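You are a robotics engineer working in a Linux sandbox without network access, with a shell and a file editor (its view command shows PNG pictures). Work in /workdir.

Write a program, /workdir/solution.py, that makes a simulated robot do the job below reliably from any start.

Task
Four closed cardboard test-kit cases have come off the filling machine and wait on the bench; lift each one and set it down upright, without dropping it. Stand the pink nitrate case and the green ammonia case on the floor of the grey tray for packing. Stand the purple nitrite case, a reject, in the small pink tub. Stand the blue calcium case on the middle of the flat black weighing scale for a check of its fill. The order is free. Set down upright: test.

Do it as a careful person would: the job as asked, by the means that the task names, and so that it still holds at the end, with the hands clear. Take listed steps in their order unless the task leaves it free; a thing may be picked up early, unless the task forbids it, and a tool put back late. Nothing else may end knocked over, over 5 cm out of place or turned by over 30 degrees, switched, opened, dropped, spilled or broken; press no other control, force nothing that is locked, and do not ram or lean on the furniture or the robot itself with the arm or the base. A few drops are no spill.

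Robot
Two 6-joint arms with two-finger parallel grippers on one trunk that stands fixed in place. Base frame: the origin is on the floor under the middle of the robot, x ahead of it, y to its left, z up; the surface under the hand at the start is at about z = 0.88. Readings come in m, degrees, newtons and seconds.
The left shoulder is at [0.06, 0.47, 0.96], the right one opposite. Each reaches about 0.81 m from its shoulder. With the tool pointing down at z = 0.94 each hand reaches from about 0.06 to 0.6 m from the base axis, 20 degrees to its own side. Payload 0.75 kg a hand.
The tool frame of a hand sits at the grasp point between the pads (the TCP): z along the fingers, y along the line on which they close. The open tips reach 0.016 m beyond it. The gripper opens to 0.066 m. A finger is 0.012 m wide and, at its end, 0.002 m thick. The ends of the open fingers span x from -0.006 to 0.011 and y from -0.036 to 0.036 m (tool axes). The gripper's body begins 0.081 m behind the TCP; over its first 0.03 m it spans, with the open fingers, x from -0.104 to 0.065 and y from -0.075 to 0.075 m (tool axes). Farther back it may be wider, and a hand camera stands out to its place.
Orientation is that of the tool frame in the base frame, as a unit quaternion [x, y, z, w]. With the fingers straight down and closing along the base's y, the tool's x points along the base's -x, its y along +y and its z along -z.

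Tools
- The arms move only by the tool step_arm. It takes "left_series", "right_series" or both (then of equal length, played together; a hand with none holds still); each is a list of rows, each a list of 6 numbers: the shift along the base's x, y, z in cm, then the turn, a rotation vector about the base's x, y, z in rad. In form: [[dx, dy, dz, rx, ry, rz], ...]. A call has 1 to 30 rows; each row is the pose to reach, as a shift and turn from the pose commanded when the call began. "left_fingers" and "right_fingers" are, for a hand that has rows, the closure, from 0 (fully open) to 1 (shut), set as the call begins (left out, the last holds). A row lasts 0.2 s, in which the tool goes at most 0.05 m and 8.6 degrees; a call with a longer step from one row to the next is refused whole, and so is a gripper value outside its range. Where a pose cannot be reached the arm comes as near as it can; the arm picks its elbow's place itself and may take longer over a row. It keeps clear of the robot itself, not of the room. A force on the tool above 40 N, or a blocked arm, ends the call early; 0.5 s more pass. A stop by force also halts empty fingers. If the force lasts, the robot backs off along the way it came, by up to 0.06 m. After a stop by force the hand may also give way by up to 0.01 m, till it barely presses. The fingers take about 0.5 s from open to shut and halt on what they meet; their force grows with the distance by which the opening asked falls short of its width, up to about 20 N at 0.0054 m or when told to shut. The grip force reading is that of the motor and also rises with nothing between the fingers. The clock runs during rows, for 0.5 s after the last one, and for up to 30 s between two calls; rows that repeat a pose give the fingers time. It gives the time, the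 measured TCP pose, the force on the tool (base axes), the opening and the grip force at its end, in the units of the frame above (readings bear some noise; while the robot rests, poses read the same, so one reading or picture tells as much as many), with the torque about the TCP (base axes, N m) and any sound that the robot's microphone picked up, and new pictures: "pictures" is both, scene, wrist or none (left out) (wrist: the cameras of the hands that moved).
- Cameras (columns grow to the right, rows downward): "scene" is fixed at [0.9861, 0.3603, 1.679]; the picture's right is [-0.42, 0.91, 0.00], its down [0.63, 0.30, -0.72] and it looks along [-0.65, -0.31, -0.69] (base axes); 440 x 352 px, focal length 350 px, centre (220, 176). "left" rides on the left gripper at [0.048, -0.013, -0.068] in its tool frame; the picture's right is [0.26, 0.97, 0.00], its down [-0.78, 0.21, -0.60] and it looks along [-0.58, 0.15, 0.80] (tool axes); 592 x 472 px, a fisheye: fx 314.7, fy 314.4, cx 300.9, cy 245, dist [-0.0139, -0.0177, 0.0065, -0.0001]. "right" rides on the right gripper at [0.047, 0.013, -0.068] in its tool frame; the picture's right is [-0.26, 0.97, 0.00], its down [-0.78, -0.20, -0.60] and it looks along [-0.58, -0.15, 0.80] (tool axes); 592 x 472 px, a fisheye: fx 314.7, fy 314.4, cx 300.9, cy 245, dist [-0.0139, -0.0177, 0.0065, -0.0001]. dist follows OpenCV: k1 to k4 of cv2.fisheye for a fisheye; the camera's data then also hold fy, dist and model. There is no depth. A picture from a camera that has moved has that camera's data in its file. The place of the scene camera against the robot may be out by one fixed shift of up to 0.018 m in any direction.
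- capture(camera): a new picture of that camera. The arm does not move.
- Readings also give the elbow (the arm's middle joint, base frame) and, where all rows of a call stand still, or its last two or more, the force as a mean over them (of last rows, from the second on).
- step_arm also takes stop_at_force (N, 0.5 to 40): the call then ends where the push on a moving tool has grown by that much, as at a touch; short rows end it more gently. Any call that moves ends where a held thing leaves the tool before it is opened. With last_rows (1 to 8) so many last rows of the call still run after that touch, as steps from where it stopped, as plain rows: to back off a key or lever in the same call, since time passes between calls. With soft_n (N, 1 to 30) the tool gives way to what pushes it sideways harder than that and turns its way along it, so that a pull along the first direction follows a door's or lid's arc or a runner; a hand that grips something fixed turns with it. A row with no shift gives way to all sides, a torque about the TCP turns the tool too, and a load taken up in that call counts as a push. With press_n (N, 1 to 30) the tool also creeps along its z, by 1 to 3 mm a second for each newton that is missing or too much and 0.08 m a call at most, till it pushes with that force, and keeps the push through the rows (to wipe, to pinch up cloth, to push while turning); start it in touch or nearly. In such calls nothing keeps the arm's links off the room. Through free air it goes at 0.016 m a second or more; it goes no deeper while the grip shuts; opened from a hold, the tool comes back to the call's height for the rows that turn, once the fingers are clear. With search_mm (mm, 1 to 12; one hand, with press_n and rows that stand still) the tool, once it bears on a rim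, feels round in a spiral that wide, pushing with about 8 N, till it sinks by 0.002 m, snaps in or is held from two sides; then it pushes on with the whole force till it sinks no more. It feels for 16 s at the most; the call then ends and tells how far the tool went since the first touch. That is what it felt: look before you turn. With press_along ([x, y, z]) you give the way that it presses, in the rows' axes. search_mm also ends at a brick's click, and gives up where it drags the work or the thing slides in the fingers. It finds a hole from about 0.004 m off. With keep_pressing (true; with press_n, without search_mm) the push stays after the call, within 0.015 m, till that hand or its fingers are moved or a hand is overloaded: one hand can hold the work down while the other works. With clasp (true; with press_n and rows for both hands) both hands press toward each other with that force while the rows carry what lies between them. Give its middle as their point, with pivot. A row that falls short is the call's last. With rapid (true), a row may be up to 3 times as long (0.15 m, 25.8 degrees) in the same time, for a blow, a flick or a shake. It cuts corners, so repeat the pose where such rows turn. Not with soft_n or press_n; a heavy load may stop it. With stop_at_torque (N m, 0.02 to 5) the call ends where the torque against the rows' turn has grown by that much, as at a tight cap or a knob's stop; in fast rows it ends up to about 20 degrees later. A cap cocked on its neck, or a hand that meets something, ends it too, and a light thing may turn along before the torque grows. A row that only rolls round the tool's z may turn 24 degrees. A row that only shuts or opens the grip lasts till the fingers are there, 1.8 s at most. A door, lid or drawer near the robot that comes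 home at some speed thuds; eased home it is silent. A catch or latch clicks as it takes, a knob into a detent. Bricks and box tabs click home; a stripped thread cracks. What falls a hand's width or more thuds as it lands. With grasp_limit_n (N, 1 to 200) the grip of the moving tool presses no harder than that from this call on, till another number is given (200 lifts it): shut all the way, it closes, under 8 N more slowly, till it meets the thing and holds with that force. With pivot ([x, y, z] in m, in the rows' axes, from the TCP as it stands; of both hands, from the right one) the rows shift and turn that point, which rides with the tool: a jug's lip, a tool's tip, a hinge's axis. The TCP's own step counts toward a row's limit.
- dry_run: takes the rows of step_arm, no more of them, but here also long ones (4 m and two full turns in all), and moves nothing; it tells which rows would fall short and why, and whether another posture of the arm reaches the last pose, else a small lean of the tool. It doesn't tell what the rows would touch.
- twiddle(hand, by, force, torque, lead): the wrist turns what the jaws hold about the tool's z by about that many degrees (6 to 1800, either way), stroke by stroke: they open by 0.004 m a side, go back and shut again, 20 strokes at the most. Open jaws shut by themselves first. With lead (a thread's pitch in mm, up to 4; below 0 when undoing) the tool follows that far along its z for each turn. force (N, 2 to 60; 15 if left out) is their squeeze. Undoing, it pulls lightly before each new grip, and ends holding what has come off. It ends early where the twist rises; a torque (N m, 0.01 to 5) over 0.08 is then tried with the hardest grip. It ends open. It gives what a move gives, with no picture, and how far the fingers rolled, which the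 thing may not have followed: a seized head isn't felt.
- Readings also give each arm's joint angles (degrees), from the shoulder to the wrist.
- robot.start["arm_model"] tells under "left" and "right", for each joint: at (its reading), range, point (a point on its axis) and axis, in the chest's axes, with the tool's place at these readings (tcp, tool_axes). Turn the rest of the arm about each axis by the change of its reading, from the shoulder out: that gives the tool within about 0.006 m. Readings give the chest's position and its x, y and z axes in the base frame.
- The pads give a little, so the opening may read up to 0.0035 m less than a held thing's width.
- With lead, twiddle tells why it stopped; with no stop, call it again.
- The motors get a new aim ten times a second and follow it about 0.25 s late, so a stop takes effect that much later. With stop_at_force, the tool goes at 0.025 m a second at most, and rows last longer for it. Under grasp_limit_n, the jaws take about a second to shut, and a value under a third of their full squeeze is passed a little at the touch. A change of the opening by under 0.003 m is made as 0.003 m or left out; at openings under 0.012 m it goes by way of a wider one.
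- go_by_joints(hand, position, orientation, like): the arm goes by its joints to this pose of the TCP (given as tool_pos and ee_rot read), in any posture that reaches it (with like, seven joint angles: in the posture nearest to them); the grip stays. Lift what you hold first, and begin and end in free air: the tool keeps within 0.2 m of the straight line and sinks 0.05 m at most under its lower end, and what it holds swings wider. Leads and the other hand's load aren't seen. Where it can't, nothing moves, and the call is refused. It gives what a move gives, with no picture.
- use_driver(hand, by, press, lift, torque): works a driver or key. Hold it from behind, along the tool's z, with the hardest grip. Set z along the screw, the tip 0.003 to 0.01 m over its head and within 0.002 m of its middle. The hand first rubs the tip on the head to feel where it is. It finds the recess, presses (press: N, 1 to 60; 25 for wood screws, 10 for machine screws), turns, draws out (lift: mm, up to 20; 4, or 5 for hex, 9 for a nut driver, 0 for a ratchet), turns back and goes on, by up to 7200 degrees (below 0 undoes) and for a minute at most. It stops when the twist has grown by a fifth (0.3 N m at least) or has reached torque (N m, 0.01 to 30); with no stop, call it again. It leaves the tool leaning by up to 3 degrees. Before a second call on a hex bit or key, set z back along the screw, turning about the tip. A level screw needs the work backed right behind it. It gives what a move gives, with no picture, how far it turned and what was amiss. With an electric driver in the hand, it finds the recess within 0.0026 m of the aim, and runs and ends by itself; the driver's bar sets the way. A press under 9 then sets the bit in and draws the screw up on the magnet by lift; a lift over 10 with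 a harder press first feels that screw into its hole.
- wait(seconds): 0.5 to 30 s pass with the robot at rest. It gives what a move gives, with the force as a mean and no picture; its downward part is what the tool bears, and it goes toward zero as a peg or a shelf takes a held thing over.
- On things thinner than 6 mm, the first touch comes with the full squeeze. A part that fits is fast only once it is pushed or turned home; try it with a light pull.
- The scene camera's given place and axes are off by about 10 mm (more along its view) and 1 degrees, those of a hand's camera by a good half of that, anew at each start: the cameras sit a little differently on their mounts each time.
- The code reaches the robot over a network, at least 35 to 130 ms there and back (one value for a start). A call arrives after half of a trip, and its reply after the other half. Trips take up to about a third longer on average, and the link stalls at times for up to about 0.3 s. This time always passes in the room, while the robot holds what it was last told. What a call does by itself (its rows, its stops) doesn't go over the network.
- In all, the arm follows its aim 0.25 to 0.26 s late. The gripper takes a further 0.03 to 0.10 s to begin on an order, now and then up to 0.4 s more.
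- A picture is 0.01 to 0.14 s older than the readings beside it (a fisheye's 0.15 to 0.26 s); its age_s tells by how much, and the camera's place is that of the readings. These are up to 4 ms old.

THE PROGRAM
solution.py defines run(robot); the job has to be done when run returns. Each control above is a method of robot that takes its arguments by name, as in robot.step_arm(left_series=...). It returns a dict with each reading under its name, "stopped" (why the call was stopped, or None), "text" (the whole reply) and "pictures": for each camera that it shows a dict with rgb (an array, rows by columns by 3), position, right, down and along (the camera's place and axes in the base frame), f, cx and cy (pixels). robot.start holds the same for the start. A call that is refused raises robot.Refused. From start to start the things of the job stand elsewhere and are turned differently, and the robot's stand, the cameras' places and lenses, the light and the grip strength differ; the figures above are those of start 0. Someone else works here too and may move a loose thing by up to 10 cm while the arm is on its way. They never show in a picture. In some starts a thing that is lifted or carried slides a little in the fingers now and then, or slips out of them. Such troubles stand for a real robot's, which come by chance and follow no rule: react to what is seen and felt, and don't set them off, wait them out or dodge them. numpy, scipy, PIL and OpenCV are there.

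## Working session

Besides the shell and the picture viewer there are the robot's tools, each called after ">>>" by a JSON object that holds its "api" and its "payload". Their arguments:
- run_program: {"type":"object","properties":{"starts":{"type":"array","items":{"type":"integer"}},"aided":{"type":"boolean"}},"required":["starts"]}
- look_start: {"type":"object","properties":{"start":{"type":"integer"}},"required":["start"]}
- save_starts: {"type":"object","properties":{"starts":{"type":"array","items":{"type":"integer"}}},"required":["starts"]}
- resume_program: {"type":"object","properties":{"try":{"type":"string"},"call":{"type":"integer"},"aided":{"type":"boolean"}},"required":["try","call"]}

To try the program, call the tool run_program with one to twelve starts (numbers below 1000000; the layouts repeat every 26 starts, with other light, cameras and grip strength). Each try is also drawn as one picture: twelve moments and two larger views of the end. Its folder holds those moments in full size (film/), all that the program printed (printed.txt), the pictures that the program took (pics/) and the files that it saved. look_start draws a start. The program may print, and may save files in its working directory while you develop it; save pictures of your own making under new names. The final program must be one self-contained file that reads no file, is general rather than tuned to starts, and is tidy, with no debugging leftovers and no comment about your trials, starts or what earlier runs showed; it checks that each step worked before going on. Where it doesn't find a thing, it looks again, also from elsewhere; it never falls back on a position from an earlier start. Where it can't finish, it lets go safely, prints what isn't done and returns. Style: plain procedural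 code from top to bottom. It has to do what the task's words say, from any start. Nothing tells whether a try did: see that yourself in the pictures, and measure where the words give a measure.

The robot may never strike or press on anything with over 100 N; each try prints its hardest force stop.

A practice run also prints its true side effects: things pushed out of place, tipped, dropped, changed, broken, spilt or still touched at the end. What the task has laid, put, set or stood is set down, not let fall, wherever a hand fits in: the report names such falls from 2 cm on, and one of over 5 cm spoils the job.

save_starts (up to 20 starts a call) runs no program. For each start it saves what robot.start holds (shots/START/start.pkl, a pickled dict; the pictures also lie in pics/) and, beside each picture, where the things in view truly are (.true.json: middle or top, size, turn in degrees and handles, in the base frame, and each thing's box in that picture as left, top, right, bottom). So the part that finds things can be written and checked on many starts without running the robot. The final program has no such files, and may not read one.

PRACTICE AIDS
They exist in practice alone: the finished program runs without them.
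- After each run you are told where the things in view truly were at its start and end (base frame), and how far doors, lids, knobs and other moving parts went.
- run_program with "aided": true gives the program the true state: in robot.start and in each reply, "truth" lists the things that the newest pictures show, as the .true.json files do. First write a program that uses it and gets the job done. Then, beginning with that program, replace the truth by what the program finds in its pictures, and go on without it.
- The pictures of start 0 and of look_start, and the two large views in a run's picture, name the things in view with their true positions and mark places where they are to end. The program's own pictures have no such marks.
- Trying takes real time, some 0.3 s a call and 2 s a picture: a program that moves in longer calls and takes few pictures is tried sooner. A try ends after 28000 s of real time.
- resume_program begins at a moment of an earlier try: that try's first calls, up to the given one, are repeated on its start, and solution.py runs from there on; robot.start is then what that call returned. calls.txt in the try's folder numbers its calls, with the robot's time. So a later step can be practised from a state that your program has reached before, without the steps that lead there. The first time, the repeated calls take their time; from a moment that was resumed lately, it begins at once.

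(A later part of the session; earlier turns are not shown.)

```bash
cd /workdir; cat src/20_arm.py src/30_world.py
```

```text
# ---------------------------------------------------------------- the arms
#
# A place of the hand is [x, y, z, heading, lean]: the middle between the pads, the
# direction in which the fingers lean away from straight down, and by how much.

PAD = np.array([0.0045, 0.0, 0.008])
TRAVEL_HEIGHT = 1.17
CARRY_HEIGHT = 1.13
GRIP_FORCE = 200


def make_arm(side, start):
    model = start["arm_model"][side]
    joints = np.array(model["point"])
    arm = SimpleNamespace(side=side, sign=1 if side == "left" else -1, shoulder=joints[1] + start["chest position"],
                          upper=length(joints[3] - joints[1]), fore=length(joints[5] - joints[3]),
                          hand=length(model["tcp"] - joints[5]), offsets=np.zeros(9), sightings=[])
    read_arm(arm, start)
    picture = start["pictures"][side]
    arm.mount = SimpleNamespace(pos=(picture["position"] - arm.pos) @ arm.rot, rot=arm.rot.T @ camera_axes(picture))
    return arm


def read_arm(arm, reply):
    arm.pos = np.array(reply[arm.side + "_tool_pos"], float)
    arm.rot = Rotation.from_quat(reply[arm.side + "_ee_rot"]).as_matrix()
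    arm.width = reply[arm.side + "_width"]
    arm.force = np.array(reply[arm.side + "_wrist_force"], float)


def holding(arm):
    return abs(arm.width - CASE_SIZE[1]) < 0.006


def posture(arm, pos, rot):
    """The elbow-up posture for tool poses: joint places and axes, and the margin left to the arm's limits."""
    tool = rot[..., 2]
    wrist = pos - arm.hand * tool
    span = wrist - arm.shoulder
    stretch, out = length(span), length(span[..., :2])
    ahead = span * [1, 1, 0] / out[..., None]
    raised = np.arctan2(span[..., 2], out) + np.arccos(np.clip(
        (arm.upper ** 2 + stretch ** 2 - arm.fore ** 2) / (2 * arm.upper * stretch), -1, 1))
    elbow = arm.shoulder + arm.upper * (np.cos(raised)[..., None] * ahead + np.sin(raised)[..., None] * UP)
    forearm = (wrist - elbow) / length(wrist - elbow)[..., None]
    across = np.cross(UP, ahead)
    hinge = np.cross(forearm, tool)
    hinge /= length(hinge)[..., None] + 1e-9
    bend, twist, roll = (np.arccos(np.clip((u * v).sum(-1), -1, 1)) / DEG
                         for u, v in ((forearm, tool), (hinge, across), (hinge, rot[..., 1])))
    margin = np.minimum.reduce([arm.upper + arm.fore - 0.004 - stretch, out - 0.07, stretch - 0.16,
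                                (raised / DEG - 11) / 300, (bend - 14) / 1000, (122 - bend) / 1000,
                                (140 - twist) / 1000, (155 - roll) / 1000])
    axes = np.stack([np.broadcast_to(UP, tool.shape), across, across, forearm, hinge, tool], -1)
    return SimpleNamespace(elbow=elbow, wrist=wrist, axes=axes, margin=margin)


def leverage(arm, pos, rot):
    """How the hand shifts and turns against its reading for offsets of the six joints and of the shoulder's place."""
    pose = posture(arm, pos, rot)
    levers = np.stack([pos - point for point in (arm.shoulder, arm.shoulder, pose.elbow, pose.wrist, pose.wrist, pose.wrist)], -1)
    matrix = np.zeros(pos.shape[:-1] + (6, 9))
    matrix[..., :3, :6], matrix[..., :3, 6:], matrix[..., 3:, :6] = np.cross(pose.axes, levers, axis=-2), np.eye(3), pose.axes
    return matrix


def moved_by(error, pos, rot):
    return pos + error[..., :3], turn(error[..., 3:].reshape(-1, 3)).reshape(rot.shape) @ rot


def corrected(arm, pos, rot):
    """Where the hand truly is at this reading."""
    return moved_by(leverage(arm, pos, rot) @ arm.offsets, pos, rot)


def seen_pose(view):
    """Where a hand is by the fitted pose of its camera."""
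    rot = view.rot @ view.arm.mount.rot.T
    return view.pos - rot @ view.arm.mount.pos, rot


def learn_offsets(arm, views):
    """Fit the arm's offsets to the poses that its camera's pictures have shown."""
    noise = np.repeat([0.003, 0.5 * DEG], 3)
    for view in views:
        (pos, rot), (read_pos, read_rot) = seen_pose(view), view.reading
        arm.sightings.append((leverage(arm, read_pos, read_rot) / noise[:, None], np.r_[pos - read_pos, turn_of(rot @ read_rot.T)] / noise))
    matrices, errors = map(np.array, zip(*arm.sightings))
    prior = np.diag(1 / np.r_[np.array([1.2, 0.7, 0.7, 3, 2, 3]) * DEG, [0.004] * 3])
    weights = np.ones(len(errors))
    for _ in range(4):
        arm.offsets = np.linalg.lstsq(np.vstack([*(matrices * weights[:, None, None]), prior]),
                                      np.r_[(errors * weights[:, None]).ravel(), np.zeros(9)], rcond=None)[0]
        weights = 1 / np.hypot(1, length(matrices @ arm.offsets - errors) / 3)


def true_pose(places):
    heading, lean = places[..., 3], places[..., 4]
    side = np.stack([-np.sin(heading), np.cos(heading), 0 * heading], -1)
    tool = np.stack([np.sin(lean) * np.cos(heading), np.sin(lean) * np.sin(heading), -np.cos(lean)], -1)
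    rot = np.stack([np.cross(side, tool), side, tool], -1)
    return places[..., :3] - rot @ PAD, rot


def reading_for(arm, places):
    """What the arm reads when its hand truly is at these places."""
    true = reading = true_pose(places)
    for _ in range(2):
        reading = moved_by(-leverage(arm, *reading) @ arm.offsets, *true)
    return reading


def hand_pose(arm):
    return corrected(arm, arm.pos, arm.rot)


def place_from(pos, rot):
    heading = np.arctan2(-rot[0, 1], rot[1, 1])
    return np.r_[pos + rot @ PAD, heading, np.arctan2(rot[:2, 2] @ about_z(heading)[:2, 0], -rot[2, 2])]


def place_of(arm):
    return place_from(*hand_pose(arm))


def bearing(arm, points):
    return np.arctan2(points[..., 1] - arm.shoulder[1], points[..., 0] - arm.shoulder[0])


def ease(arm, places):
    return posture(arm, *reading_for(arm, places)).margin


def raised_to(arm, places, height, lowest):
    """The places at that height, or as near under it as the arm reaches, down to lowest."""
    tries = np.repeat(places[..., None, :], 16, -2)
    tries[..., 2] = np.linspace(np.maximum(height, lowest), lowest, 16, axis=-1)
    fits = ease(arm, tries) > 0.003
    fits[..., -1] = True
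    return np.take_along_axis(tries, fits.argmax(-1)[..., None, None], -2)[..., 0, :]


def route(arm, start, end, height):
    """Places from start up to that height, round the shoulder, and down to end."""
    ends = np.array([start, end])
    angle = bearing(arm, ends)
    polar = np.c_[length(ends[:, :2] - arm.shoulder[:2]), angle, ends[:, 2], wrap(ends[:, 3] - angle), ends[:, 4]]
    radius, angle, z, swing, lean = np.linspace(polar[0], polar[1], 14).T
    over = np.c_[arm.shoulder[0] + radius * np.cos(angle), arm.shoulder[1] + radius * np.sin(angle), z, angle + swing, lean]
    over = raised_to(arm, over, np.maximum(z, height), np.minimum(z, ends[:, 2].min()))
    over[[0, -1], 2] = np.maximum(over[[0, -1], 2], ends[:, 2])
    ends[:, 3] = over[[0, -1], 3]
    return np.vstack([np.linspace(ends[0], over[0], 5)[:-1], over, np.linspace(over[-1], ends[1], 5)[1:]])


def timed(arm, path, speed):
    """Places a row apart along a path, from its start, setting off and ending gently; speed is in metres a row."""
    path = np.array(path)
    path[:, 3] = np.unwrap(path[:, 3])
    places = np.vstack([*np.linspace(path[:-1], path[1:], 6, endpoint=False, axis=1), path[-1]])
    steps, elbow = np.diff(places, axis=0), np.diff(posture(arm, *reading_for(arm, places)).elbow, axis=0)
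    cost = np.maximum.reduce([length(steps[:, :3]), 0.4 * length(steps[:, 3:]), 1.5 * length(elbow)])
    cost = np.r_[0, np.cumsum(cost + 1e-9)] / speed
    count = int(np.ceil(cost[-1] + 2))
    pace = np.minimum(np.minimum(np.arange(count) + 1, count - np.arange(count)) / 3, 1)
    marks = np.r_[0, np.cumsum(pace)] / pace.sum() * cost[-1]
    return np.stack([np.interp(marks, cost, column) for column in places.T], -1)


def step(cell, **orders):
    try:
        reply = cell.robot.step_arm(**orders)
    except cell.robot.Refused as refusal:
        return {"stopped": f"refused: {refusal}"}
    for arm in cell.arms:
        read_arm(arm, reply)
    return reply


def follow(cell, paths, speed=0.03):
    """Move hands along paths of places, given as pairs of arm and path. False if that didn't get to the end.

    The joints' friction can read as a force that stops a call, so the move is taken up again a few times.
    """
    timings = [timed(arm, path, speed) for arm, path in paths]
    total = max(map(len, timings)) - 1
    timings = [places[np.minimum(np.arange(total + 1), len(places) - 1)] for places in timings]
    loaded = [arm for arm, _ in paths if holding(arm)]
    first = stops = 0
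    while first < total:
        count = min(29, total - first)
        orders = {}
        for (arm, _), places in zip(paths, timings):
            pos, rot = reading_for(arm, places[first:first + count + 1])
            rows = np.c_[100 * (pos - arm.pos), turn_of(rot @ arm.rot.T)]
            rows = rows[1:] - rows[0] * ramp(np.arange(1, count + 1), min(count, 6), 0)[:, None]
            orders[arm.side + "_series"] = within_limits(np.vstack([rows, rows[-1]]))
        reply = step(cell, **orders)
        if reply["stopped"] or any("out of reach" in key for key in reply):
            print("   cut", reply["stopped"], [key for key in reply if "out of reach" in key], first, total)  # DEV
            stops += 1
            count = 1 + sum(length(places[first:first + count + 1, :3] - place_of(arm)[:3]) for (arm, _), places in zip(paths, timings)).argmin()
        if stops > 4 or not all(map(holding, loaded)):
            return False
        first += count
    return True


def within_limits(rows):
    """The rows, held back wherever one would step farther than a row may."""
    kept = [np.zeros(6)]
    for row in rows:
        shift, twist = row[:3] - kept[-1][:3], turn_of(turn(row[3:]) @ turn(kept[-1][3:]).T)
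        share = 1 / max(1, length(shift) / 4.5, length(twist) / (8 * DEG))
        kept.append(np.r_[kept[-1][:3] + share * shift, turn_of(turn(share * twist) @ turn(kept[-1][3:]))])
    return np.array(kept[1:]).tolist()


def nudge(cell, arm, shift, twist=(0.0, 0.0, 0.0)):
    """A short, slow move by a shift and a turn."""
    count = min(int(max(length(shift) / 0.008, length(twist) / (3 * DEG))) + 1, 29)
    rows = np.outer(np.minimum(np.arange(1, count + 2) / count, 1), np.r_[100 * shift, twist])
    step(cell, **{arm.side + "_series": within_limits(rows)})


def settle(cell, arm, place, within=0.002):
    """Make up for the soft joints' lag till the hand is at the place; gives the distance that is left."""
    pos, rot = reading_for(arm, place)
    loaded = holding(arm)
    for _ in range(3):
        shift, twist = pos - arm.pos, turn_of(rot @ arm.rot.T)
        if length(shift) < within and length(twist) < within / 0.1 or loaded and not holding(arm):
            break
        nudge(cell, arm, shift, twist)
    return length(pos - arm.pos)


def set_fingers(cell, arm, closure):
    step(cell, **{arm.side + "_series": [[0.0] * 6] * 4, arm.side + "_fingers": closure}, grasp_limit_n=GRIP_FORCE)


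def go(cell, arm, place, height=TRAVEL_HEIGHT, speed=0.03):
    return follow(cell, [(arm, route(arm, place_of(arm), place, height))], speed)


# ---------------------------------------------------------------- keeping track of the bench
#
# cell.things is the map, cell.lost names what isn't where the map has it, and cell.memory
# is the bench as the fixed camera last saw each part of it.

UPRIGHT = (0.03, 0.03, 0, 0, 0, 0.5)
SLACK = (0.002, 0.002, 0, 0, 0, 2 * DEG)


def shot_of(arm, picture):
    return SimpleNamespace(arm=arm, picture=picture, reading=(arm.pos, arm.rot), width=arm.width)


def expect(view, doubt):
    """Aim a hand camera's view by the arm's reading and the offsets learnt so far."""
    pos, rot = corrected(view.arm, *view.reading)
    aim(view, pos + rot @ view.arm.mount.pos, rot @ view.arm.mount.rot, doubt)


def hand_view(shot, doubt=(0.005, 1.0 * DEG)):
    mount = shot.arm.mount
    view = make_view(shot.picture, usable_pixels(shot.picture, mount, shot.width), -mount.pos @ mount.rot)
    view.arm, view.reading = shot.arm, shot.reading
    expect(view, doubt)
    return view


def scene_view(cell, picture):
    """The fixed camera's view, without the parts that the arms and their loads cover."""
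    usable = usable_pixels(picture)
    for arm in cell.arms:
        pos, rot = hand_pose(arm)
        pose = posture(arm, pos, rot)
        balls = [(pos + rot @ point, radius) for point, radius in (
            ((0, 0, -0.01), 0.05), ((0, 0, -0.08), 0.09), ((-0.07, 0, -0.13), 0.06))]
        balls += [(point, 0.055) for point in (*np.linspace(arm.shoulder, pose.elbow, 7), *np.linspace(pose.elbow, pose.wrist, 8))]
        balls += [(pos - drop * UP, 0.06) for drop in (0.01, 0.07) if holding(arm)]
        for point, radius in balls:
            local = (point - cell.scene.pos) @ cell.scene.rot
            if local[2] > 0.1:
                u, v = to_pixels(picture, local)
                cv2.circle(usable, (int(u), int(v)), int(picture["f"] * radius / local[2]), 0, -1)
    view = make_view(picture, usable)
    aim(view, cell.scene.pos, cell.scene.rot, cell.scene.doubt)
    return view


def look(cell, arms):
    """Views from these hands as they stand, followed by the fixed camera's."""
    pictures = step(cell, **{arm.side + "_series": [[0.0] * 6] for arm in arms}, pictures="both")["pictures"]
    return [hand_view(shot_of(arm, pictures[arm.side])) for arm in arms] + [scene_view(cell, pictures["scene"])]


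def pinned(view):
    fixed = copy(view)
    aim(fixed, view.pos, view.rot, (0, 0))
    return fixed


def support(views, things, others):
    """How many edge points of the things show where they should, and how many ought to."""
    shares, counts = np.reshape([agreement(view, thing, others) for view in views for thing in things], (-1, 2)).T
    return shares @ counts, counts.sum()


def fair_views(views, thing):
    """The views that look down on a thing steeply enough, or from near enough, to judge where it is."""
    ways = [view.pos - thing.pos for view in views]
    return [view for view, way in zip(views, ways) if way[2] > 0.6 * length(way[:2]) or thing.name != "scale" and length(way) < 0.3]


def screens_for(name, things):
    """The tray's shaded walls are as dark as the scale, so they are left out when looking for that."""
    return [things["tray"]] if name == "scale" else []


def search_bench(views, name, things):
    return search(views, name, np.mean([BENCH_X, BENCH_Y], 1), 0.68, screens=screens_for(name, things), cell=0.012)


def found(views, thing, others):
    shown, due = support(fair_views(views, thing), [thing], others)
    print("   found", thing.name, np.round(thing.pos, 3), round(yaw_of(thing) / DEG), round(shown), due)  # DEV
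    return shown > max(0.4 * due, 25)


def map_bench(cell, scene, shots):
    """Find all things, the fixed camera's true pose and the arms' offsets from the first pictures."""
    hands = [hand_view(shot, (0.003, 3 * DEG)) for shot in shots]
    views = [scene, *hands]
    things = cell.things
    for name in (*FLOORS, *CASES):
        things[name] = search_bench(views, name, things)
    for reaches, doubt in (((36, 24, 14), 1.5), ((30, 24, 14, 8, 4), 1.0), ((14, 8, 4, 4), 1.0)):
        if reaches[0] > 20:
            for name, thing in things.items():
                things[name] = search(views, name, thing.pos[:2], 0.04, screens=screens_for(name, things))
        fitted = list(things.values())
        refine(views, fitted, dict.fromkeys(things, UPRIGHT), reaches)
        cell.lost = {thing.name for thing in fitted if reaches[0] < 20 and not found(views, thing, fitted)}
        for arm in cell.arms:
            arm.sightings = []
            own = [view for view in hands if view.arm is arm]
            learn_offsets(arm, [view for view in own if support([view], fitted, fitted)[0] > 45] or own)
        for view in hands:
            expect(view, (0.003, doubt * DEG))
    things["drill"] = search(views, "drill", search_bench(views, "drill", things).pos[:2], 0.04)
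    cell.homes = [things[name].pos for name in CASES if name not in cell.lost]
    cell.scene = scene
    aim(scene, scene.pos, scene.rot, (0.001, 0.1 * DEG))


def remember(cell, scene):
    cell.memory = np.where(scene.usable[..., None] > 0, scene.maps["shade"], cell.memory)


def put_on_map(cell, thing):
    """Note a thing's new place; what the fixed camera saw of the old and the new place no longer holds."""
    for place in (cell.things[thing.name], thing):
        cell.memory[cv2.dilate(silhouette(cell.scene, place), np.ones((5, 5))) > 0] = 0
    cell.things[thing.name] = thing
    cell.vouched.discard(thing.name)


def sameness(cell, scene, thing):
    """The share of spots along a thing's edges that the fixed camera shows as before; None if too few are known."""
    points = edges_of(thing, scene)[0]
    patches = project(scene, points)[:, None] + np.argwhere(np.ones((7, 7))) - 3
    known = sample(scene.usable * (cell.memory[..., 0] > 0), patches).min(1) > 0.99
    known &= ~hidden(scene, points, [other for other in cell.things.values() if other is not thing])
    if known.sum() < 10:
        return None
    now, before = (np.log(sample(image, patches[known])) for image in (scene.maps["shade"], cell.memory))
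    now, before = now - now.mean(1, keepdims=True), before - before.mean(1, keepdims=True)
    return np.mean(2 * (now * before).sum((1, 2)) > 0.8 * (now ** 2 + before ** 2).sum((1, 2)))


def fit_view(view, things, screens):
    """Find a hand camera's pose from the mapped things, starting where it is expected and from a coarse search."""
    guesses = [copy(view), copy(view)]
    shifts = np.arange(-0.012, 0.013, 0.003)
    register(guesses[1], things, motions_over(shifts, shifts, shifts, [0], [0], [0]), screens)
    refine(guesses, things, {}, (14, 8, 4), screens)
    best = max(guesses, key=lambda guess: support([guess], things, things + screens)[0])
    view.pos, view.rot = best.pos, best.rot


def review(cell, views, held=None):
    """Sharpen the map with new views, the fixed camera's last. False if a thing is no longer where the map has it."""
    things = [thing for name, thing in cell.things.items() if name not in ("drill", held, *cell.lost)]
    screens = [cell.things[name] for name in ("drill", held) if name]
    same = {thing.name: sameness(cell, views[-1], thing) for thing in things}
    moved = {name for name, share in same.items() if share is not None and share < 0.6}
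    things = [thing for thing in things if thing.name not in moved]
    for view in views[:-1]:
        fit_view(view, things, screens)
    refine(views, things, dict.fromkeys(same, SLACK), (14, 8, 4, 4), screens)
    for thing in things:
        shown, due = support(fair_views(views, thing), [thing], things + screens)
        if due >= 20 and shown < due * (0.5 if same[thing.name] is None else 0.25) and thing.name not in cell.vouched:
            moved.add(thing.name)
        if due >= 20 and shown < 0.6 * due and (same[thing.name] is None or shown < 0.35 * due): print("   weak", thing.name, round(shown), due, same[thing.name])  # DEV
    remember(cell, views[-1])
    if moved: print("   MOVED", moved, {name: same[name] for name in moved})  # DEV
    cell.lost |= moved
    return not moved


def floor_at(cell, point):
    """The height at which a case stands at this point."""
    return max([BENCH] + [floor for name, floor in FLOORS.items() if beside(cell.things[name], point)[0] < 0])


def find_again(cell, views, name):
    """Look for a lost thing where it was, near there and all over the bench."""
    old, screens = cell.things[name], screens_for(name, cell.things)
    others = [thing for thing in cell.things.values() if thing.name not in cell.lost]
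    guesses = [copy(old)]
    for rough in (search(views, name, old.pos[:2], 0.16, screens=screens, cell=0.008), search_bench(views, name, cell.things)):
        guesses.append(search(views, name, rough.pos[:2], 0.04, floor_at(cell, rough.pos) if name in CASES else None, screens))
    for guess in guesses:
        refine(views, [guess], {name: UPRIGHT}, (24, 14, 8, 4), others)
    new = max(guesses, key=lambda guess: np.dot(support(views, [guess], others), (1, -0.3)))
    if found(views, new, others):
        cell.things[name] = new
        cell.lost.discard(name)
        if length(new.pos - old.pos) < 0.01:
            cell.vouched.add(name)


def measure_grip(view, name, grip):
    """How the case sits between the fingers, given how it did before; None if the picture doesn't tell.

    Only the edges of its top show the depth, and the background can mimic them, so many depths are tried.
    """
    case = make_thing(name, 0, 0, 0, 0.0)
    pos, rot = true_pose(place_at(np.zeros(4), grip))
    same, slid, mount = copy(view), copy(view), view.arm.mount
    for guess in (same, slid):
        aim(guess, pos + rot @ mount.pos, rot @ mount.rot, (0.01, 0.004, 0.01, 2 * DEG, 10 * DEG, 2 * DEG))
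    shifts = np.arange(-0.018, 0.019, 0.002)
    register(slid, [case], motions_over(shifts, [-0.002, 0, 0.002], shifts, [0], np.arange(-21, 22, 3) * DEG, [0]), gap=12)
    refine([same, slid], [case], {}, (24, 14, 8, 4))
    guesses = [same, slid]
    for rise in np.arange(-0.008, 0.025, 0.004):
        guesses.append(copy(slid))
        guesses[-1].pos = slid.pos + (pos[2] + rise - seen_pose(slid)[0][2]) * UP
    refine(guesses[2:], [case], {}, (14, 8, 4))
    x, _, z, _, lean = np.transpose([place_from(*seen_pose(guess)) for guess in guesses])
    grips = np.c_[lean, CASE_SIZE[2] - z, x]
    shares, counts = np.transpose([agreement(guess, case) for guess in guesses])
    colour = (view.maps[name] - 0.3) * view.usable
    cover = np.array([(colour * silhouette(guess, case)).sum() for guess in guesses])
    unlikely = 2 * np.minimum(length((grips - grip) / [0.1, 0.01, 0.01]), 1) + 25 * ramp(grips[:, 1] - grip[1], 0.006, 0.014)
    best = (counts * (shares - 0.5) + cover / 200 - unlikely).argmax()
    print("   grip", np.round(grips[best] * [1 / DEG, 1000, 1000], 1), best, round(shares[best], 2), counts[best])  # DEV
    return grips[best] if shares[best] > 0.5 and counts[best] >= 12 else None


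def held_case(arm, name, grip):
    """Where a case is that this hand holds with that grip."""
    (pos, rot), (local_pos, local_rot) = hand_pose(arm), true_pose(place_at(np.zeros(4), grip))
    return SimpleNamespace(name=name, pos=pos - rot @ local_rot.T @ local_pos, rot=rot @ local_rot.T, shape=SHAPES[name])
```

```bash
cd /workdir; cat src/40_plan.py src/50_act.py
```

```text
# ---------------------------------------------------------------- choosing grips and spots
#
# A grip is [lean, depth, shift]: the hand's lean against the case, and how far the pads
# sit under its top and ahead of its middle. A spot is [x, y, z, heading] of a case's foot.

# Balls (x, y, z, radius in the tool frame) that cover a finger, from its inner face, and the hand.
FINGER_BALLS = np.array([[0.005, 0.0, 0.012, 0.005], [0.004, 0.001, 0.0, 0.008],
                         [-0.004, 0.007, -0.02, 0.009], [0.010, 0.007, -0.02, 0.009],
                         [-0.007, 0.012, -0.033, 0.010], [0.016, 0.012, -0.033, 0.010],
                         [-0.011, 0.016, -0.046, 0.012], [0.021, 0.016, -0.046, 0.012],
                         [-0.015, 0.022, -0.062, 0.014], [0.018, 0.022, -0.062, 0.014]])
HAND_BALLS = np.array([[x, y, -0.086, 0.019] for x in (-0.013, 0.013) for y in np.linspace(-0.06, 0.06, 5)]
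                      + [[0.052, y, -0.08, 0.02] for y in (-0.01, 0.01)]
                      + [[x, 0.0, -0.125, 0.035] for x in (-0.085, -0.05, 0.0)] + [[0.0, 0.0, -0.16, 0.038]])
GRIPS = np.array([[lean * DEG, depth, shift] for lean in range(0, 75, 5)
                  for depth in (0.014, 0.02, 0.028) for shift in (-0.022, 0.0, 0.022)])
# The highest cost of a move that is planned, and of one that is carried on with a case in the hand.
WORKABLE, BEARABLE = 25, 300


def obstacles_for(cell, name):
    """All other things; the drill's head stands for the whole drill."""
    drill = cell.things["drill"]
    whole = SimpleNamespace(name="drill", pos=drill.pos * [1, 1, 0] + BENCH * UP, rot=drill.rot, shape=DRILL_BOUNDS)
    return [whole] + [thing for thing in cell.things.values() if thing.name not in (name, "drill")]


def hand_room(arm, places, obstacles, width=OPEN_WIDTH):
    """The least distance of hand and forearm from the obstacles."""
    pos, rot = true_pose(places)
    pose = posture(arm, pos, rot)
    finger = FINGER_BALLS + [0, width / 2, 0, 0]
    balls = np.vstack([finger, finger * [1, -1, 1, 1], HAND_BALLS])
    centres = np.concatenate([pos[..., None, :] + balls[:, :3] @ np.swapaxes(rot, -1, -2),
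                              np.linspace(pose.wrist, pose.elbow, 5, axis=-2)], -2)
    radii = np.r_[balls[:, 3], np.full(5, 0.04)]
    return np.min([(distance_to(thing, centres) - radii).min(-1) for thing in obstacles], 0)


def case_room(spots, obstacles):
    """The least distance from the obstacles of a case that stands at these spots."""
    rim = rim_of(SHAPES[CASES[0]])
    x, y = np.linspace(rim, np.roll(rim, -1, 0), 4, endpoint=False).reshape(-1, 2).T
    c, s = np.cos(spots[..., 3:]), np.sin(spots[..., 3:])
    points = spots[..., None, :3] + np.stack([c * x - s * y, s * x + c * y, 0 * c * x], -1)
    return np.min([distance_to(thing, points).min(-1) for thing in obstacles], 0)


def place_at(spots, grips):
    """The hand's places for a case that stands at these spots and is held with these grips."""
    x, y, z, heading = np.moveaxis(spots, -1, 0)
    lean, depth, shift = np.moveaxis(grips, -1, 0)
    return np.stack(np.broadcast_arrays(x + shift * np.cos(heading), y + shift * np.sin(heading),
                                        z + CASE_SIZE[2] - depth, heading, lean), -1)


def drawn_back(places, rise=0.065):
    """Places from which the open hand comes in along its fingers, or goes out to."""
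    back = rise * np.tan(np.clip(places[..., 4], 0, 45 * DEG))
    return places + np.stack([-back * np.cos(places[..., 3]), -back * np.sin(places[..., 3]), rise + 0 * back, 0 * back, 0 * back], -1)


def strain(room, comfort):
    """A cost that is one where there is just that much room, and grows without bound as the room runs out."""
    return (comfort / np.maximum(room, 1e-6)) ** 2


def visit_costs(cell, arm, name, grips, spots):
    """For each grip and spot, how hard it is to come and go with the open hand, and to lift the case clear."""
    places, obstacles = place_at(spots, grips[:, None]), obstacles_for(cell, name)
    out, up = drawn_back(places), places.copy()
    up[..., 2] += np.where(spots[:, 2] > FLOORS["tray"], 0.02, 0.11)
    costs = 0.5 * strain(np.minimum.reduce([ease(arm, places), ease(arm, out), ease(arm, up) + 0.004]), 0.008)
    able = costs < BEARABLE
    costs[able] += strain(np.minimum(hand_room(arm, places[able], obstacles),
                                     hand_room(arm, (2 * places + out)[able] / 3, obstacles)), 0.014)
    return costs


def pick_costs(cell, arm, name, spots):
    """For each grip and spot, the cost of taking the case from there. Leans that have failed with it cost more."""
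    lean, depth, shift = GRIPS.T
    own = ((lean - 20 * DEG) / (45 * DEG)) ** 2 + ((0.028 - depth) / 0.012) ** 2 + (shift / 0.025) ** 2
    own += sum(np.abs(lean - failed) < 8 * DEG for failed in cell.failed[name])
    return own[:, None] + visit_costs(cell, arm, name, GRIPS, spots)


def put_costs(cell, arm, name, grips, spots):
    """For each grip and spot, the cost of standing the case there."""
    others = [thing for thing in obstacles_for(cell, name) if thing.name != "scale" or spots[0, 2] < FLOORS["scale"]]
    costs = np.tile(strain(case_room(spots, others), 0.02), (len(grips), 1))
    costs[:, np.abs(wrap(spots[:, 3] - bearing(arm, spots))) > 115 * DEG] = np.inf
    useful = costs[0] < BEARABLE
    costs[:, useful] += visit_costs(cell, arm, name, grips, spots[useful])
    return costs


def middle_of(goal):
    """The middle of a container, or of the scale's pan, which ends short of the display on the far side."""
    ahead = goal.rot[:2, 0] * np.sign(goal.rot[0, 0])
    return goal.pos[:2] - (PAN_OFFSET * ahead if goal.name == "scale" else 0)


def spots_at(goal):
    """Spots where a case may stand at a goal, at headings all round. In the tray it keeps to one half."""
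    offsets = [(u, v) for u in (-0.075, -0.06, 0.06, 0.075) for v in (-0.02, 0, 0.02)] if goal.name == "tray" else [(0, 0)]
    points = middle_of(goal) + np.array(offsets) @ goal.rot[:2, :2].T
    return np.array([[*point, FLOORS[goal.name], yaw_of(goal) + angle * DEG] for point in points for angle in range(0, 360, 10)])


def spare_spots(cell):
    """Spots where a case can wait: where cases stood at first, and in the tray, which both arms reach."""
    homes = [[*home, angle * DEG] for home in cell.homes if floor_at(cell, home) == BENCH for angle in range(0, 360, 10)]
    return np.array([*homes, *spots_at(cell.things["tray"])])


def plan_move(cell, arm, name, spots, onward=0.0):
    """The easiest way for this arm to take the case to one of the spots, each with the cost of going on from it."""
    case = cell.things[name]
    starts = np.array([[*case.pos, yaw_of(case) + flip] for flip in (0, np.pi)])
    picks = pick_costs(cell, arm, name, starts)
    able = picks.min(1) <= max(WORKABLE, np.sort(picks.min(1))[0])
    puts = put_costs(cell, arm, name, GRIPS[able], spots) + onward
    costs = picks[able].min(1) + puts.min(1)
    best = costs.argmin()
    return SimpleNamespace(name=name, arm=arm, cost=costs[best], grip=GRIPS[able][best], spare=np.ndim(onward) > 0,
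                           start=starts[picks[able][best].argmin()], end=spots[puts[best].argmin()])


def onward_costs(cell, name, spots):
    """For each spot, the cost of taking the case from there to its goal, by either arm and from either end."""
    ends = spots_at(cell.things[GOALS[name]])
    return np.min([(pick_costs(cell, arm, name, spots + [0, 0, 0, flip]) + put_costs(cell, arm, name, GRIPS, ends).min(1)[:, None]).min(0)
                   for arm in cell.arms for flip in (0, np.pi)], 0)


def in_place(cell, name):
    case, goal = cell.things[name], cell.things[GOALS[name]]
    if cell.lost & {name, goal.name}:
        return False
    if goal.name == "scale":
        return length(case.pos[:2] - middle_of(goal)) < 0.02
    return beside(goal, case.pos)[0] < -0.02


def next_plan(cell):
    """The easiest move of a case to its goal or, if there is none, to a spot for a better grip. None if neither.

    The calcium case goes early, as the far way to the scale leads over the tray.
    """
    waiting = [name for name in CASES if not cell.lost & {name, GOALS[name]} and not in_place(cell, name)]
    plans = [plan_move(cell, arm, name, spots_at(cell.things[GOALS[name]])) for name in waiting for arm in cell.arms]
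    if not any(plan.cost < WORKABLE for plan in plans):
        spots = spare_spots(cell)
        plans = [plan_move(cell, arm, name, spots, onward)
                 for name in waiting for onward in [onward_costs(cell, name, spots)] for arm in cell.arms]
    return min((plan for plan in plans if plan.cost < WORKABLE), key=lambda plan: plan.cost - 2 * (plan.name == "calcium"), default=None)


def choose_spot(cell, plan):
    """Suit the plan's end to the grip and the bench as they now are; a spare spot has to do if the goal won't."""
    plan.spare = plan.spare or GOALS[plan.name] in cell.lost
    spots = spare_spots(cell) if plan.spare else spots_at(cell.things[GOALS[plan.name]])
    costs = put_costs(cell, plan.arm, plan.name, plan.grip[None], spots)[0]
    costs += np.minimum(length(spots[:, :2] - plan.end[:2]) / 0.03, 3) ** 2 + (wrap(spots[:, 3] - plan.end[3]) / (30 * DEG)) ** 2
    print("   spot", plan.spare, round(costs.min(), 1), spots[costs.argmin()])  # DEV
    if costs.min() < BEARABLE:
        plan.end = spots[costs.argmin()]
    elif plan.spare:
        plan.end = plan.start
    else:
        plan.spare, plan.end = True, plan.start
        choose_spot(cell, plan)


# ---------------------------------------------------------------- doing the job

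# Places of the left hand for looking over the bench; it waits at the last. The right hand's are mirrored.
LOOKS = np.array([(0.37, 0.33, 1.17, -25, 0), (0.42, 0.13, 1.16, -42, 28), (0.27, 0.14, 1.17, -65, 5),
                  (0.22, 0.22, 1.18, 15, 0), (0.24, 0.36, 1.19, -12, 0)]) * [1, 1, 1, DEG, DEG]
MORE_LOOKS = np.array([(0.28, 0.46, 1.18, 20, 0), (0.42, 0.42, 1.17, -50, 0), (0.45, 0.24, 1.17, -20, 10)]) * [1, 1, 1, DEG, DEG]


def go_together(cell, arms, place):
    follow(cell, [(arm, route(arm, place_of(arm), place * [1, arm.sign, 1, arm.sign, 1], TRAVEL_HEIGHT)) for arm in arms])


def park(cell, arms):
    away = [arm for arm in arms if length(place_of(arm)[:3] - LOOKS[-1, :3] * [1, arm.sign, 1]) > 0.05]
    if away:
        go_together(cell, away, LOOKS[-1])


def tour(cell, arms, places):
    """Shots of these hands' cameras from each of the places."""
    shots = []
    for place in places:
        go_together(cell, arms, place)
        pictures = step(cell, **{arm.side + "_series": [[0.0] * 6] for arm in arms}, pictures="wrist")["pictures"]
        shots += [shot_of(arm, pictures[arm.side]) for arm in arms]
    return shots


def survey(cell):
    """Look the bench over with both hands, and map it."""
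    pictures = cell.robot.start["pictures"]
    first = scene_view(cell, pictures["scene"])
    shots = [shot_of(arm, pictures[arm.side]) for arm in cell.arms] + tour(cell, cell.arms, LOOKS)
    for arm in cell.arms:
        arm.mount = fit_mount([shot.picture for shot in shots if shot.arm is arm], arm.mount)
    map_bench(cell, scene_view(cell, cell.robot.capture(camera="scene")["pictures"]["scene"]), shots)
    remember(cell, cell.scene)
    remember(cell, first)


def look_again(cell, held=None):
    """Look the bench over from more places with the free hands, and find what is lost."""
    free = [arm for arm in cell.arms if not holding(arm)]
    print("  LOOK AGAIN", cell.lost, held)  # DEV
    note(cell, free[0], "tour", None)  # DEV
    views = [hand_view(shot) for shot in tour(cell, free, [*MORE_LOOKS, *LOOKS])] + look(cell, cell.arms)
    review(cell, views, held)
    views = [pinned(view) for view in views]
    cell.things["drill"] = search(views, "drill", cell.things["drill"].pos[:2], 0.13)
    for name in (*FLOORS, *CASES):
        if name in cell.lost:
            find_again(cell, views, name)


def close_in(cell, plan):
    """Bring the open fingers round the case, guided by the hand's camera. False if anything isn't as expected."""
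    arm, case = plan.arm, cell.things[plan.name]
    grasp = place_at(plan.start, plan.grip)
    if not go(cell, arm, drawn_back(grasp)):
        return False
    for rise in (0.065, 0.042):
        settle(cell, arm, drawn_back(grasp, rise), 0.003)
        note(cell, arm, "pre", plan)  # DEV
        views = look(cell, [arm])
        if not review(cell, views):
            return False
        share, count = agreement(views[0], case, cell.things.values())
        print("  close in", round(share, 2), count)  # DEV
        if share < 0.55 or count < 30:
            return False
        learn_offsets(arm, views[:1])
        (pos, rot), (seen_pos, seen_rot) = hand_pose(arm), seen_pose(views[0])
        grasp = place_at(np.r_[case.pos, plan.start[3] + wrap(yaw_of(case) - plan.start[3], np.pi)], plan.grip)
        grasp[:3] = pos + rot @ seen_rot.T @ (grasp[:3] - seen_pos)
        grasp[3] += turn_of(rot @ seen_rot.T)[2]
    settle(cell, arm, drawn_back(grasp, 0.042))
    return settle(cell, arm, grasp) < 0.008


def take(cell, plan):
    """Grip the case and lift it a little. False if it isn't in the fingers then."""
    arm = plan.arm
    set_fingers(cell, arm, 1.0)
    print("  closed", arm.width)  # DEV
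    if holding(arm):
        nudge(cell, arm, 0.03 * UP)
    return holding(arm)


def check_load(cell, plan):
    """Measure how the held case sits, and look at the bench. False if the case is gone or a thing has been moved."""
    arm = plan.arm
    note(cell, arm, "load", plan)  # DEV
    views = look(cell, sorted(cell.arms, key=lambda other: other is not arm))
    if not holding(arm):
        return False
    grip = measure_grip(views[0], plan.name, plan.grip)
    if grip is not None:
        plan.grip = grip
    put_on_map(cell, held_case(arm, plan.name, plan.grip))
    return review(cell, views, plan.name)


def carry(cell, plan, spot):
    """Lift the case clear and hold it over a spot. False if it doesn't get there."""
    arm = plan.arm
    start, end = place_of(arm), place_at(spot, plan.grip)
    hover = raised_to(arm, end, CARRY_HEIGHT if spot[2] < FLOORS["scale"] else end[2] + 0.045, end[2] + 0.025)
    if length(hover[:3] - start[:3]) > 0.02 or abs(wrap(hover[3] - start[3])) > 12 * DEG:
        top = raised_to(arm, start, CARRY_HEIGHT, start[2])
        if not (holding(arm) and follow(cell, [(arm, [start, top])], 0.02)):
            return False
        settle(cell, arm, top, 0.008)
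        if not (holding(arm) and go(cell, arm, hover, CARRY_HEIGHT, 0.022)):
            return False
    settle(cell, arm, hover, 0.004)
    return holding(arm)


def lower(cell, plan, down_to):
    """Lower the case in shrinking steps till it is that far over its spot or is borne; gives the gap that is left.

    The joints' friction hides a light touch from the force reading, but the hand then lags behind its steps.
    """
    arm, end = plan.arm, place_at(plan.end, plan.grip)
    lag = 0.0
    for _ in range(24):
        gap = place_of(arm)[2] - end[2]
        if gap < down_to or lag > (0.007 if gap < 0.008 else 0.03) or not holding(arm):
            break
        drop, before = np.clip(0.5 * gap, 0.005, 0.05), arm.pos[2]
        pos, rot = reading_for(arm, end + [0, 0, gap, 0, 0])
        steer = float(gap > 0.008)
        nudge(cell, arm, steer * (pos - arm.pos) - drop * UP, steer * turn_of(rot @ arm.rot.T))
        sunk = before - arm.pos[2]
        lag = lag + drop - sunk if sunk < 0.002 else 0.0
        print(f"   down gap {1000 * (place_of(arm)[2] - end[2]):.1f} lag {1000 * lag:.1f} f {arm.force[2]}")  # DEV
    if lag:
        nudge(cell, arm, 0.6 * lag * UP)
    print(f"   eased gap {1000 * (place_of(arm)[2] - end[2]):.1f} f {arm.force[2]}")  # DEV
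    return gap


def set_down(cell, plan):
    """Carry the case to its spot and lower it there, with checks on the way. False if it doesn't stand there then."""
    choose_spot(cell, plan)
    if not (carry(cell, plan, plan.end) and check_load(cell, plan)):
        return False
    choose_spot(cell, plan)
    if not (carry(cell, plan, plan.end) and lower(cell, plan, 0.025) < 0.03 and check_load(cell, plan)):
        return False
    return lower(cell, plan, -0.012) < 0.02 and holding(plan.arm)


def deliver(cell, plan):
    """Stand the held case down: at its goal if that can be done, else at a spare spot. False if it slips out."""
    calm = check_load(cell, plan)
    for attempt in range(5):
        if calm and set_down(cell, plan):
            return True
        if not carry(cell, plan, plan.start) and not holding(plan.arm):
            return False
        cell.lost.add(GOALS[plan.name])
        check_load(cell, plan)
        look_again(cell, plan.name)
        calm, plan.spare = holding(plan.arm), plan.spare or attempt >= 2
    plan.end = plan.start
    lower(cell, plan, -0.012)
    return holding(plan.arm)


def let_go(cell, arm):
    """Open the hand and draw it out along its fingers."""
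    for _ in range(3):
        if arm.width < OPEN_WIDTH - 0.004:
            set_fingers(cell, arm, 0.0)
    here = place_of(arm)
    if here[2] < BENCH + 0.16:
        follow(cell, [(arm, [here, drawn_back(here)])], 0.012)


def move_case(cell, plan):
    """One go at a case. The hand is open and clear of it afterwards, and the map tells whether it stands."""
    arm, name = plan.arm, plan.name
    print(name, arm.side, round(plan.cost, 1), plan.grip, plan.start, plan.end, plan.spare)  # DEV
    park(cell, [other for other in cell.arms if other is not arm])
    taken = close_in(cell, plan) and take(cell, plan)
    if taken and deliver(cell, plan):
        put_on_map(cell, make_thing(name, *plan.end[[0, 1, 3, 2]]))
        let_go(cell, arm)
        note(cell, arm, "back", plan)  # DEV
        review(cell, look(cell, [arm]))
        return
    print("  FAILED", taken, arm.width)  # DEV
    if taken:
        put_on_map(cell, make_thing(name, *place_of(arm)[[0, 1, 3]]))
    let_go(cell, arm)
    cell.lost.add(name)
    cell.failed[name].append(plan.grip[0])


def run(robot):
    picture = robot.start["pictures"]["scene"]
    cell = SimpleNamespace(robot=robot, arms=[make_arm(side, robot.start) for side in ("left", "right")],
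                           scene=SimpleNamespace(pos=picture["position"], rot=camera_axes(picture), doubt=(0.015, DEG)),
                           things={}, lost=set(), vouched=set(), failed={name: [] for name in CASES},
                           memory=np.zeros(picture["rgb"].shape, np.float32))
    survey(cell)
    for _ in range(14):
        if cell.lost:
            look_again(cell)
        plan = next_plan(cell)
        if plan:
            move_case(cell, plan)
            continue
        park(cell, cell.arms)
        note(cell, cell.arms[0], "final", None)  # DEV
        if review(cell, look(cell, cell.arms)):
            break
    park(cell, cell.arms)
    for name in CASES:
        if not in_place(cell, name):
            print(f"Not done: the {name} case was not seen standing at its place, the {GOALS[name]}.")
```

```bash
cd /workdir; cat dev/s1.py dev/rec.py dev/lib.py dev/l1.py dev/sum.py dev/g2.py build.sh; ls runs; df -h /workdir | tail -1
```

```text
from l1 import *
import lib
def survey_data(run):
    L=loadt(run); st=L[0][2]; p=st['pictures']['scene']
    cell=SimpleNamespace(arms=[make_arm(s,st) for s in('left','right')],scene=SimpleNamespace(pos=p['position'],rot=camera_axes(p),doubt=(0.015,DEG)),things={},lost=set(),vouched=set())
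    shots=[shot_of(a,st['pictures'][a.side]) for a in cell.arms]
    for n,kw,r in L[1:]:
        if n=='capture': scene=r['pictures']['scene']; break
        if n=='step_arm':
            for a in cell.arms: read_arm(a,r)
            shots+=[shot_of(a,r['pictures'][a.side]) for a in cell.arms if a.side in r['pictures']]
    for a in cell.arms: a.mount=fit_mount([s.picture for s in shots if s.arm is a],a.mount)
    return cell,scene,shots
if __name__=='__main__':
    ims=[]
    for run in sys.argv[1:]:
        cell,scene,shots=survey_data(run)
        for v in [scene_view(cell,scene)]+[hand_view(shots[i]) for i in (4,7,10)]:
            m=v.maps; a=cv2.resize(v.picture['rgb'][:,:,::-1],(474,378))
            b=cv2.resize(np.uint8(255*np.clip(np.dstack([m['tray'],m['white'],m['wood']]),0,1)*v.usable[...,None]),(474,378))
            ims.append(np.vstack([a,b]))
    grid(ims,4)


# ---- development recorder
import pickle, time
np.set_printoptions(suppress=True, precision=3, linewidth=170)
class Recorder:
    def __init__(self, robot):
        self.robot, self.start, self.Refused, self.log = robot, robot.start, robot.Refused, [('start', {}, robot.start)]
    def __getattr__(self, name):
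        def call(**kw):
            r = getattr(self.robot, name)(**kw)
            self.log.append((name, kw, {k: v for k, v in r.items()}))
            return r
        return call
_run = run
def run(robot):
    rec = Recorder(robot)
    try:
        _run(rec)
    finally:
        for _, _, r in rec.log:
            r['pictures'] = {c: dict(p, rgb=cv2.imencode('.webp', p['rgb'], [cv2.IMWRITE_WEBP_QUALITY, 101])[1]) for c, p in r.get('pictures', {}).items()}
        pickle.dump(rec.log, open('log.pkl', 'wb'))
def note(cell, arm, tag, plan):
    cell.robot.log.append(("tag", dict(tag=tag, side=arm.side, things=pickle.loads(pickle.dumps(cell.things)), offsets=arm.offsets.copy(), mount=arm.mount, scene=cell.scene,
        arms={a.side: (a.offsets.copy(), a.mount) for a in cell.arms}, plan=plan and dict(name=plan.name, grip=plan.grip, start=plan.start, end=plan.end)), {}))
_print = print
def print(*a):
    with open("debug.txt", "a") as f: _print(*a, file=f)
    if str(a[0]).startswith("Not done"): _print(*a)
import sys,glob,pickle,json,time
import numpy as np
np.set_printoptions(suppress=True,precision=3,linewidth=170)
for f in sorted(glob.glob('/workdir/src/*.py')): exec(compile(open(f).read(),f,'exec'))
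import show
from show import grid
NAMES={'nitrate test kit':'nitrate','ammonia test kit':'ammonia','nitrite test kit':'nitrite','calcium test kit':'calcium','grey tray':'tray','pink tub':'tub','bench scale':'scale','drill driver':'drill'}
def true_things(T):
    if isinstance(T,int): T=show.truth(T).values()
    out={}
    for o in T:
        if o['name'] in NAMES and 'centre' in o:
            n=NAMES[o['name']]
            out[n]=make_thing(n,*o['centre'][:2],(o['yaw']+(90 if n in('scale','drill') else 0))*DEG, o['centre'][2]-0.06 if n in CASES else None)
    return out
def nominal_mount(c):
    s=1 if c=='left' else -1
    return SimpleNamespace(pos=np.array([0.0475,-0.013*s,-0.068]),rot=camera_axes(dict(right=[0.256*s,0.967,0],down=[-0.776,0.205*s,-0.596],along=[-0.576,0.153*s,0.803])))
def overlay(view,things,sc=1,mask=True):
    im=view.picture['rgb'][:,:,::-1].copy()
    if mask: im[view.usable==0]//=2; im[view.usable==0,0]+=40
    im=cv2.resize(im,None,fx=sc,fy=sc,interpolation=cv2.INTER_CUBIC)
    for t in things:
        for u in project(view,edges_of(t,view)[0]):
            if np.abs(u).max()<3000: cv2.circle(im,tuple(np.round(((u+.5)*sc-.5)*16).astype(int).tolist()),12,(0,255,255) if t.name not in CASES else (0,0,255),-1,cv2.LINE_AA,4)
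    return im
def load(run):
    L=pickle.load(open(f'{run}/log.pkl','rb'))
    for _,_,r in L:
        for p in r['pictures'].values(): p['rgb']=cv2.imdecode(p['rgb'],1)
    return L
def start_of(run): return int(run.rstrip('/').split('start')[-1])
from lib import *
def loadt(run):
    L=pickle.load(open(f'{run}/log.pkl','rb'))
    for _,_,r in L:
        for p in r.get('pictures',{}).values(): p['rgb']=cv2.imdecode(p['rgb'],1)
    return L
def tagged(run):
    L=loadt(run); st=L[0][2]
    cell=SimpleNamespace(arms=[make_arm(s,st) for s in('left','right')])
    for i,(n,kw,r) in enumerate(L):
        if n=='tag':
            r=L[i+1][2]
            for a in cell.arms: read_arm(a,r)
            arm=[a for a in cell.arms if a.side==kw['side']][0]
            arm.offsets,arm.mount,cell.scene,cell.things=kw['offsets'],kw['mount'],kw['scene'],kw['things']
            yield kw['tag'],kw['plan'],cell,arm,r
if __name__=='__main__':
    ims=[]
    for tag,plan,cell,arm,r in tagged(sys.argv[1]):
        if plan['name']==sys.argv[2]:
            v=hand_view(shot_of(arm,r['pictures'][arm.side]))
            T=true_things(r['truth'])
            o=[o for o in r['truth'] if o['name'].startswith(plan['name'])]
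            print(tag,place_of(arm),o and (o[0]['centre'],o[0]['yaw'],o[0]['tilt']))
            im=overlay(v,cell.things.values()); cv2.putText(im,tag,(10,30),0,1,(255,255,255),2); ims.append(im)
    grid(ims,3)
import sys,re,numpy as np
for run in sys.argv[1:]:
    out=[];G=[];name=None;ev=[];gaps=[]
    def flush():
        if len(G)>1:
            d=np.abs(np.array(G)-G[0]).max(0); e=np.array(G[0][:3])-plan
            if d[:3].max()>3 or np.abs(e).max()>5: ev.append(f"grip {name} plan {plan.round()} {np.round(G).tolist()}")
    for l in open(run+'/debug.txt'):
        m=re.match(r'(\w+) (left|right) (\S+) \[(.*?)\]',l)
        if m: flush(); G=[]; name=m[1]; plan=np.array(m[4].split(),float)*[180/np.pi,1000,1000]; out.append(f'{name[:7]}/{m[2][0]}{m[3]}')
        m=re.match(r'   grip \[(.*?)\] \d+ (\S+)',l)
        if m:
            G.append([float(v) for v in m[1].split()])
            if float(m[2])<0.6: ev.append(l.strip())
        m=re.match(r'   eased gap (\S+)',l)
        if m: gaps.append(float(m[1]))
        m=re.match(r'   found (\w+).* (\d+) (\S+)$',l)
        if m and int(m[2])<0.55*float(m[3]): ev.append(l.strip())
        m=re.match(r'  close in (\S+)',l)
        if m and float(m[1])<0.7: ev.append(l.strip())
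        if re.search('MOVED|FAILED|cut|Not done|LOOK|weak',l): ev.append(l.strip()[:110])
    flush(); print(run[-8:],' '.join(out),'gaps',[round(g) for g in gaps[1::2]],'low',[round(g) for g in gaps[::2]])
    for e in ev: print('      ',e)
from lib import *
import lib
from multiprocessing import Pool
cv2.setNumThreads(1)
S=pickle.load(open('tmp/grips.pkl','rb')); lib.print=lambda *a:None
def one(i):
    run,tag,name,g0,sh=S[i]; v=hand_view(sh); rng=np.random.default_rng(i); t0=time.time()
    out=[measure_grip(v,name,g0)]; dt=time.time()-t0
    for k in range(2): out.append(measure_grip(v,name,g0+rng.uniform(-1,1,3)*[10*DEG,0.012,0.008]))
    return [np.full(3,np.nan) if o is None else o for o in out],dt
R=Pool(2).map(one,range(len(S))); G=np.array([r[0] for r in R])*[1/DEG,1e3,1e3]; print('time',np.mean([r[1] for r in R]))
bad=np.zeros(3,int)
for i,(run,tag,name,g0,sh) in enumerate(S):
    mates=[j for j,s in enumerate(S) if s[0]==run and s[2]==name]
    ref=np.nanmedian(G[mates].reshape(-1,3),0); e=G[i]-ref; b=~(np.abs(e).max(1)<3); bad+=b
    if b.any(): print(i,run[-8:],name,tag,(g0*[1/DEG,1e3,1e3]).round(),ref.round(),e.round().tolist())
print(bad,len(S))
#!/bin/sh
cd /workdir
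if [ "$1" = final ]; then cat src/*.py | grep -v '# DEV' > solution.py; else cat src/*.py dev/rec.py > solution.py; fi
python3 -m py_compile solution.py && wc -l solution.py
003_start0
004_start14
004_start17
004_start20
004_start31
004_start35
004_start4
004_start6
004_start8
005_start0
005_start1
005_start2
006_start2
006_start3
006_start4
006_start5
006_start7
006_start9
007_start110
007_start111
007_start112
007_start113
007_start114
007_start115
007_start116
007_start117
007_start118
007_start119
007_start120
007_start121
008_start122
008_start123
008_start124
008_start125
008_start126
008_start127
008_start128
008_start129
008_start130
008_start131
008_start132
008_start134
/dev/vda        252G  3.5G   78G   5% /
```

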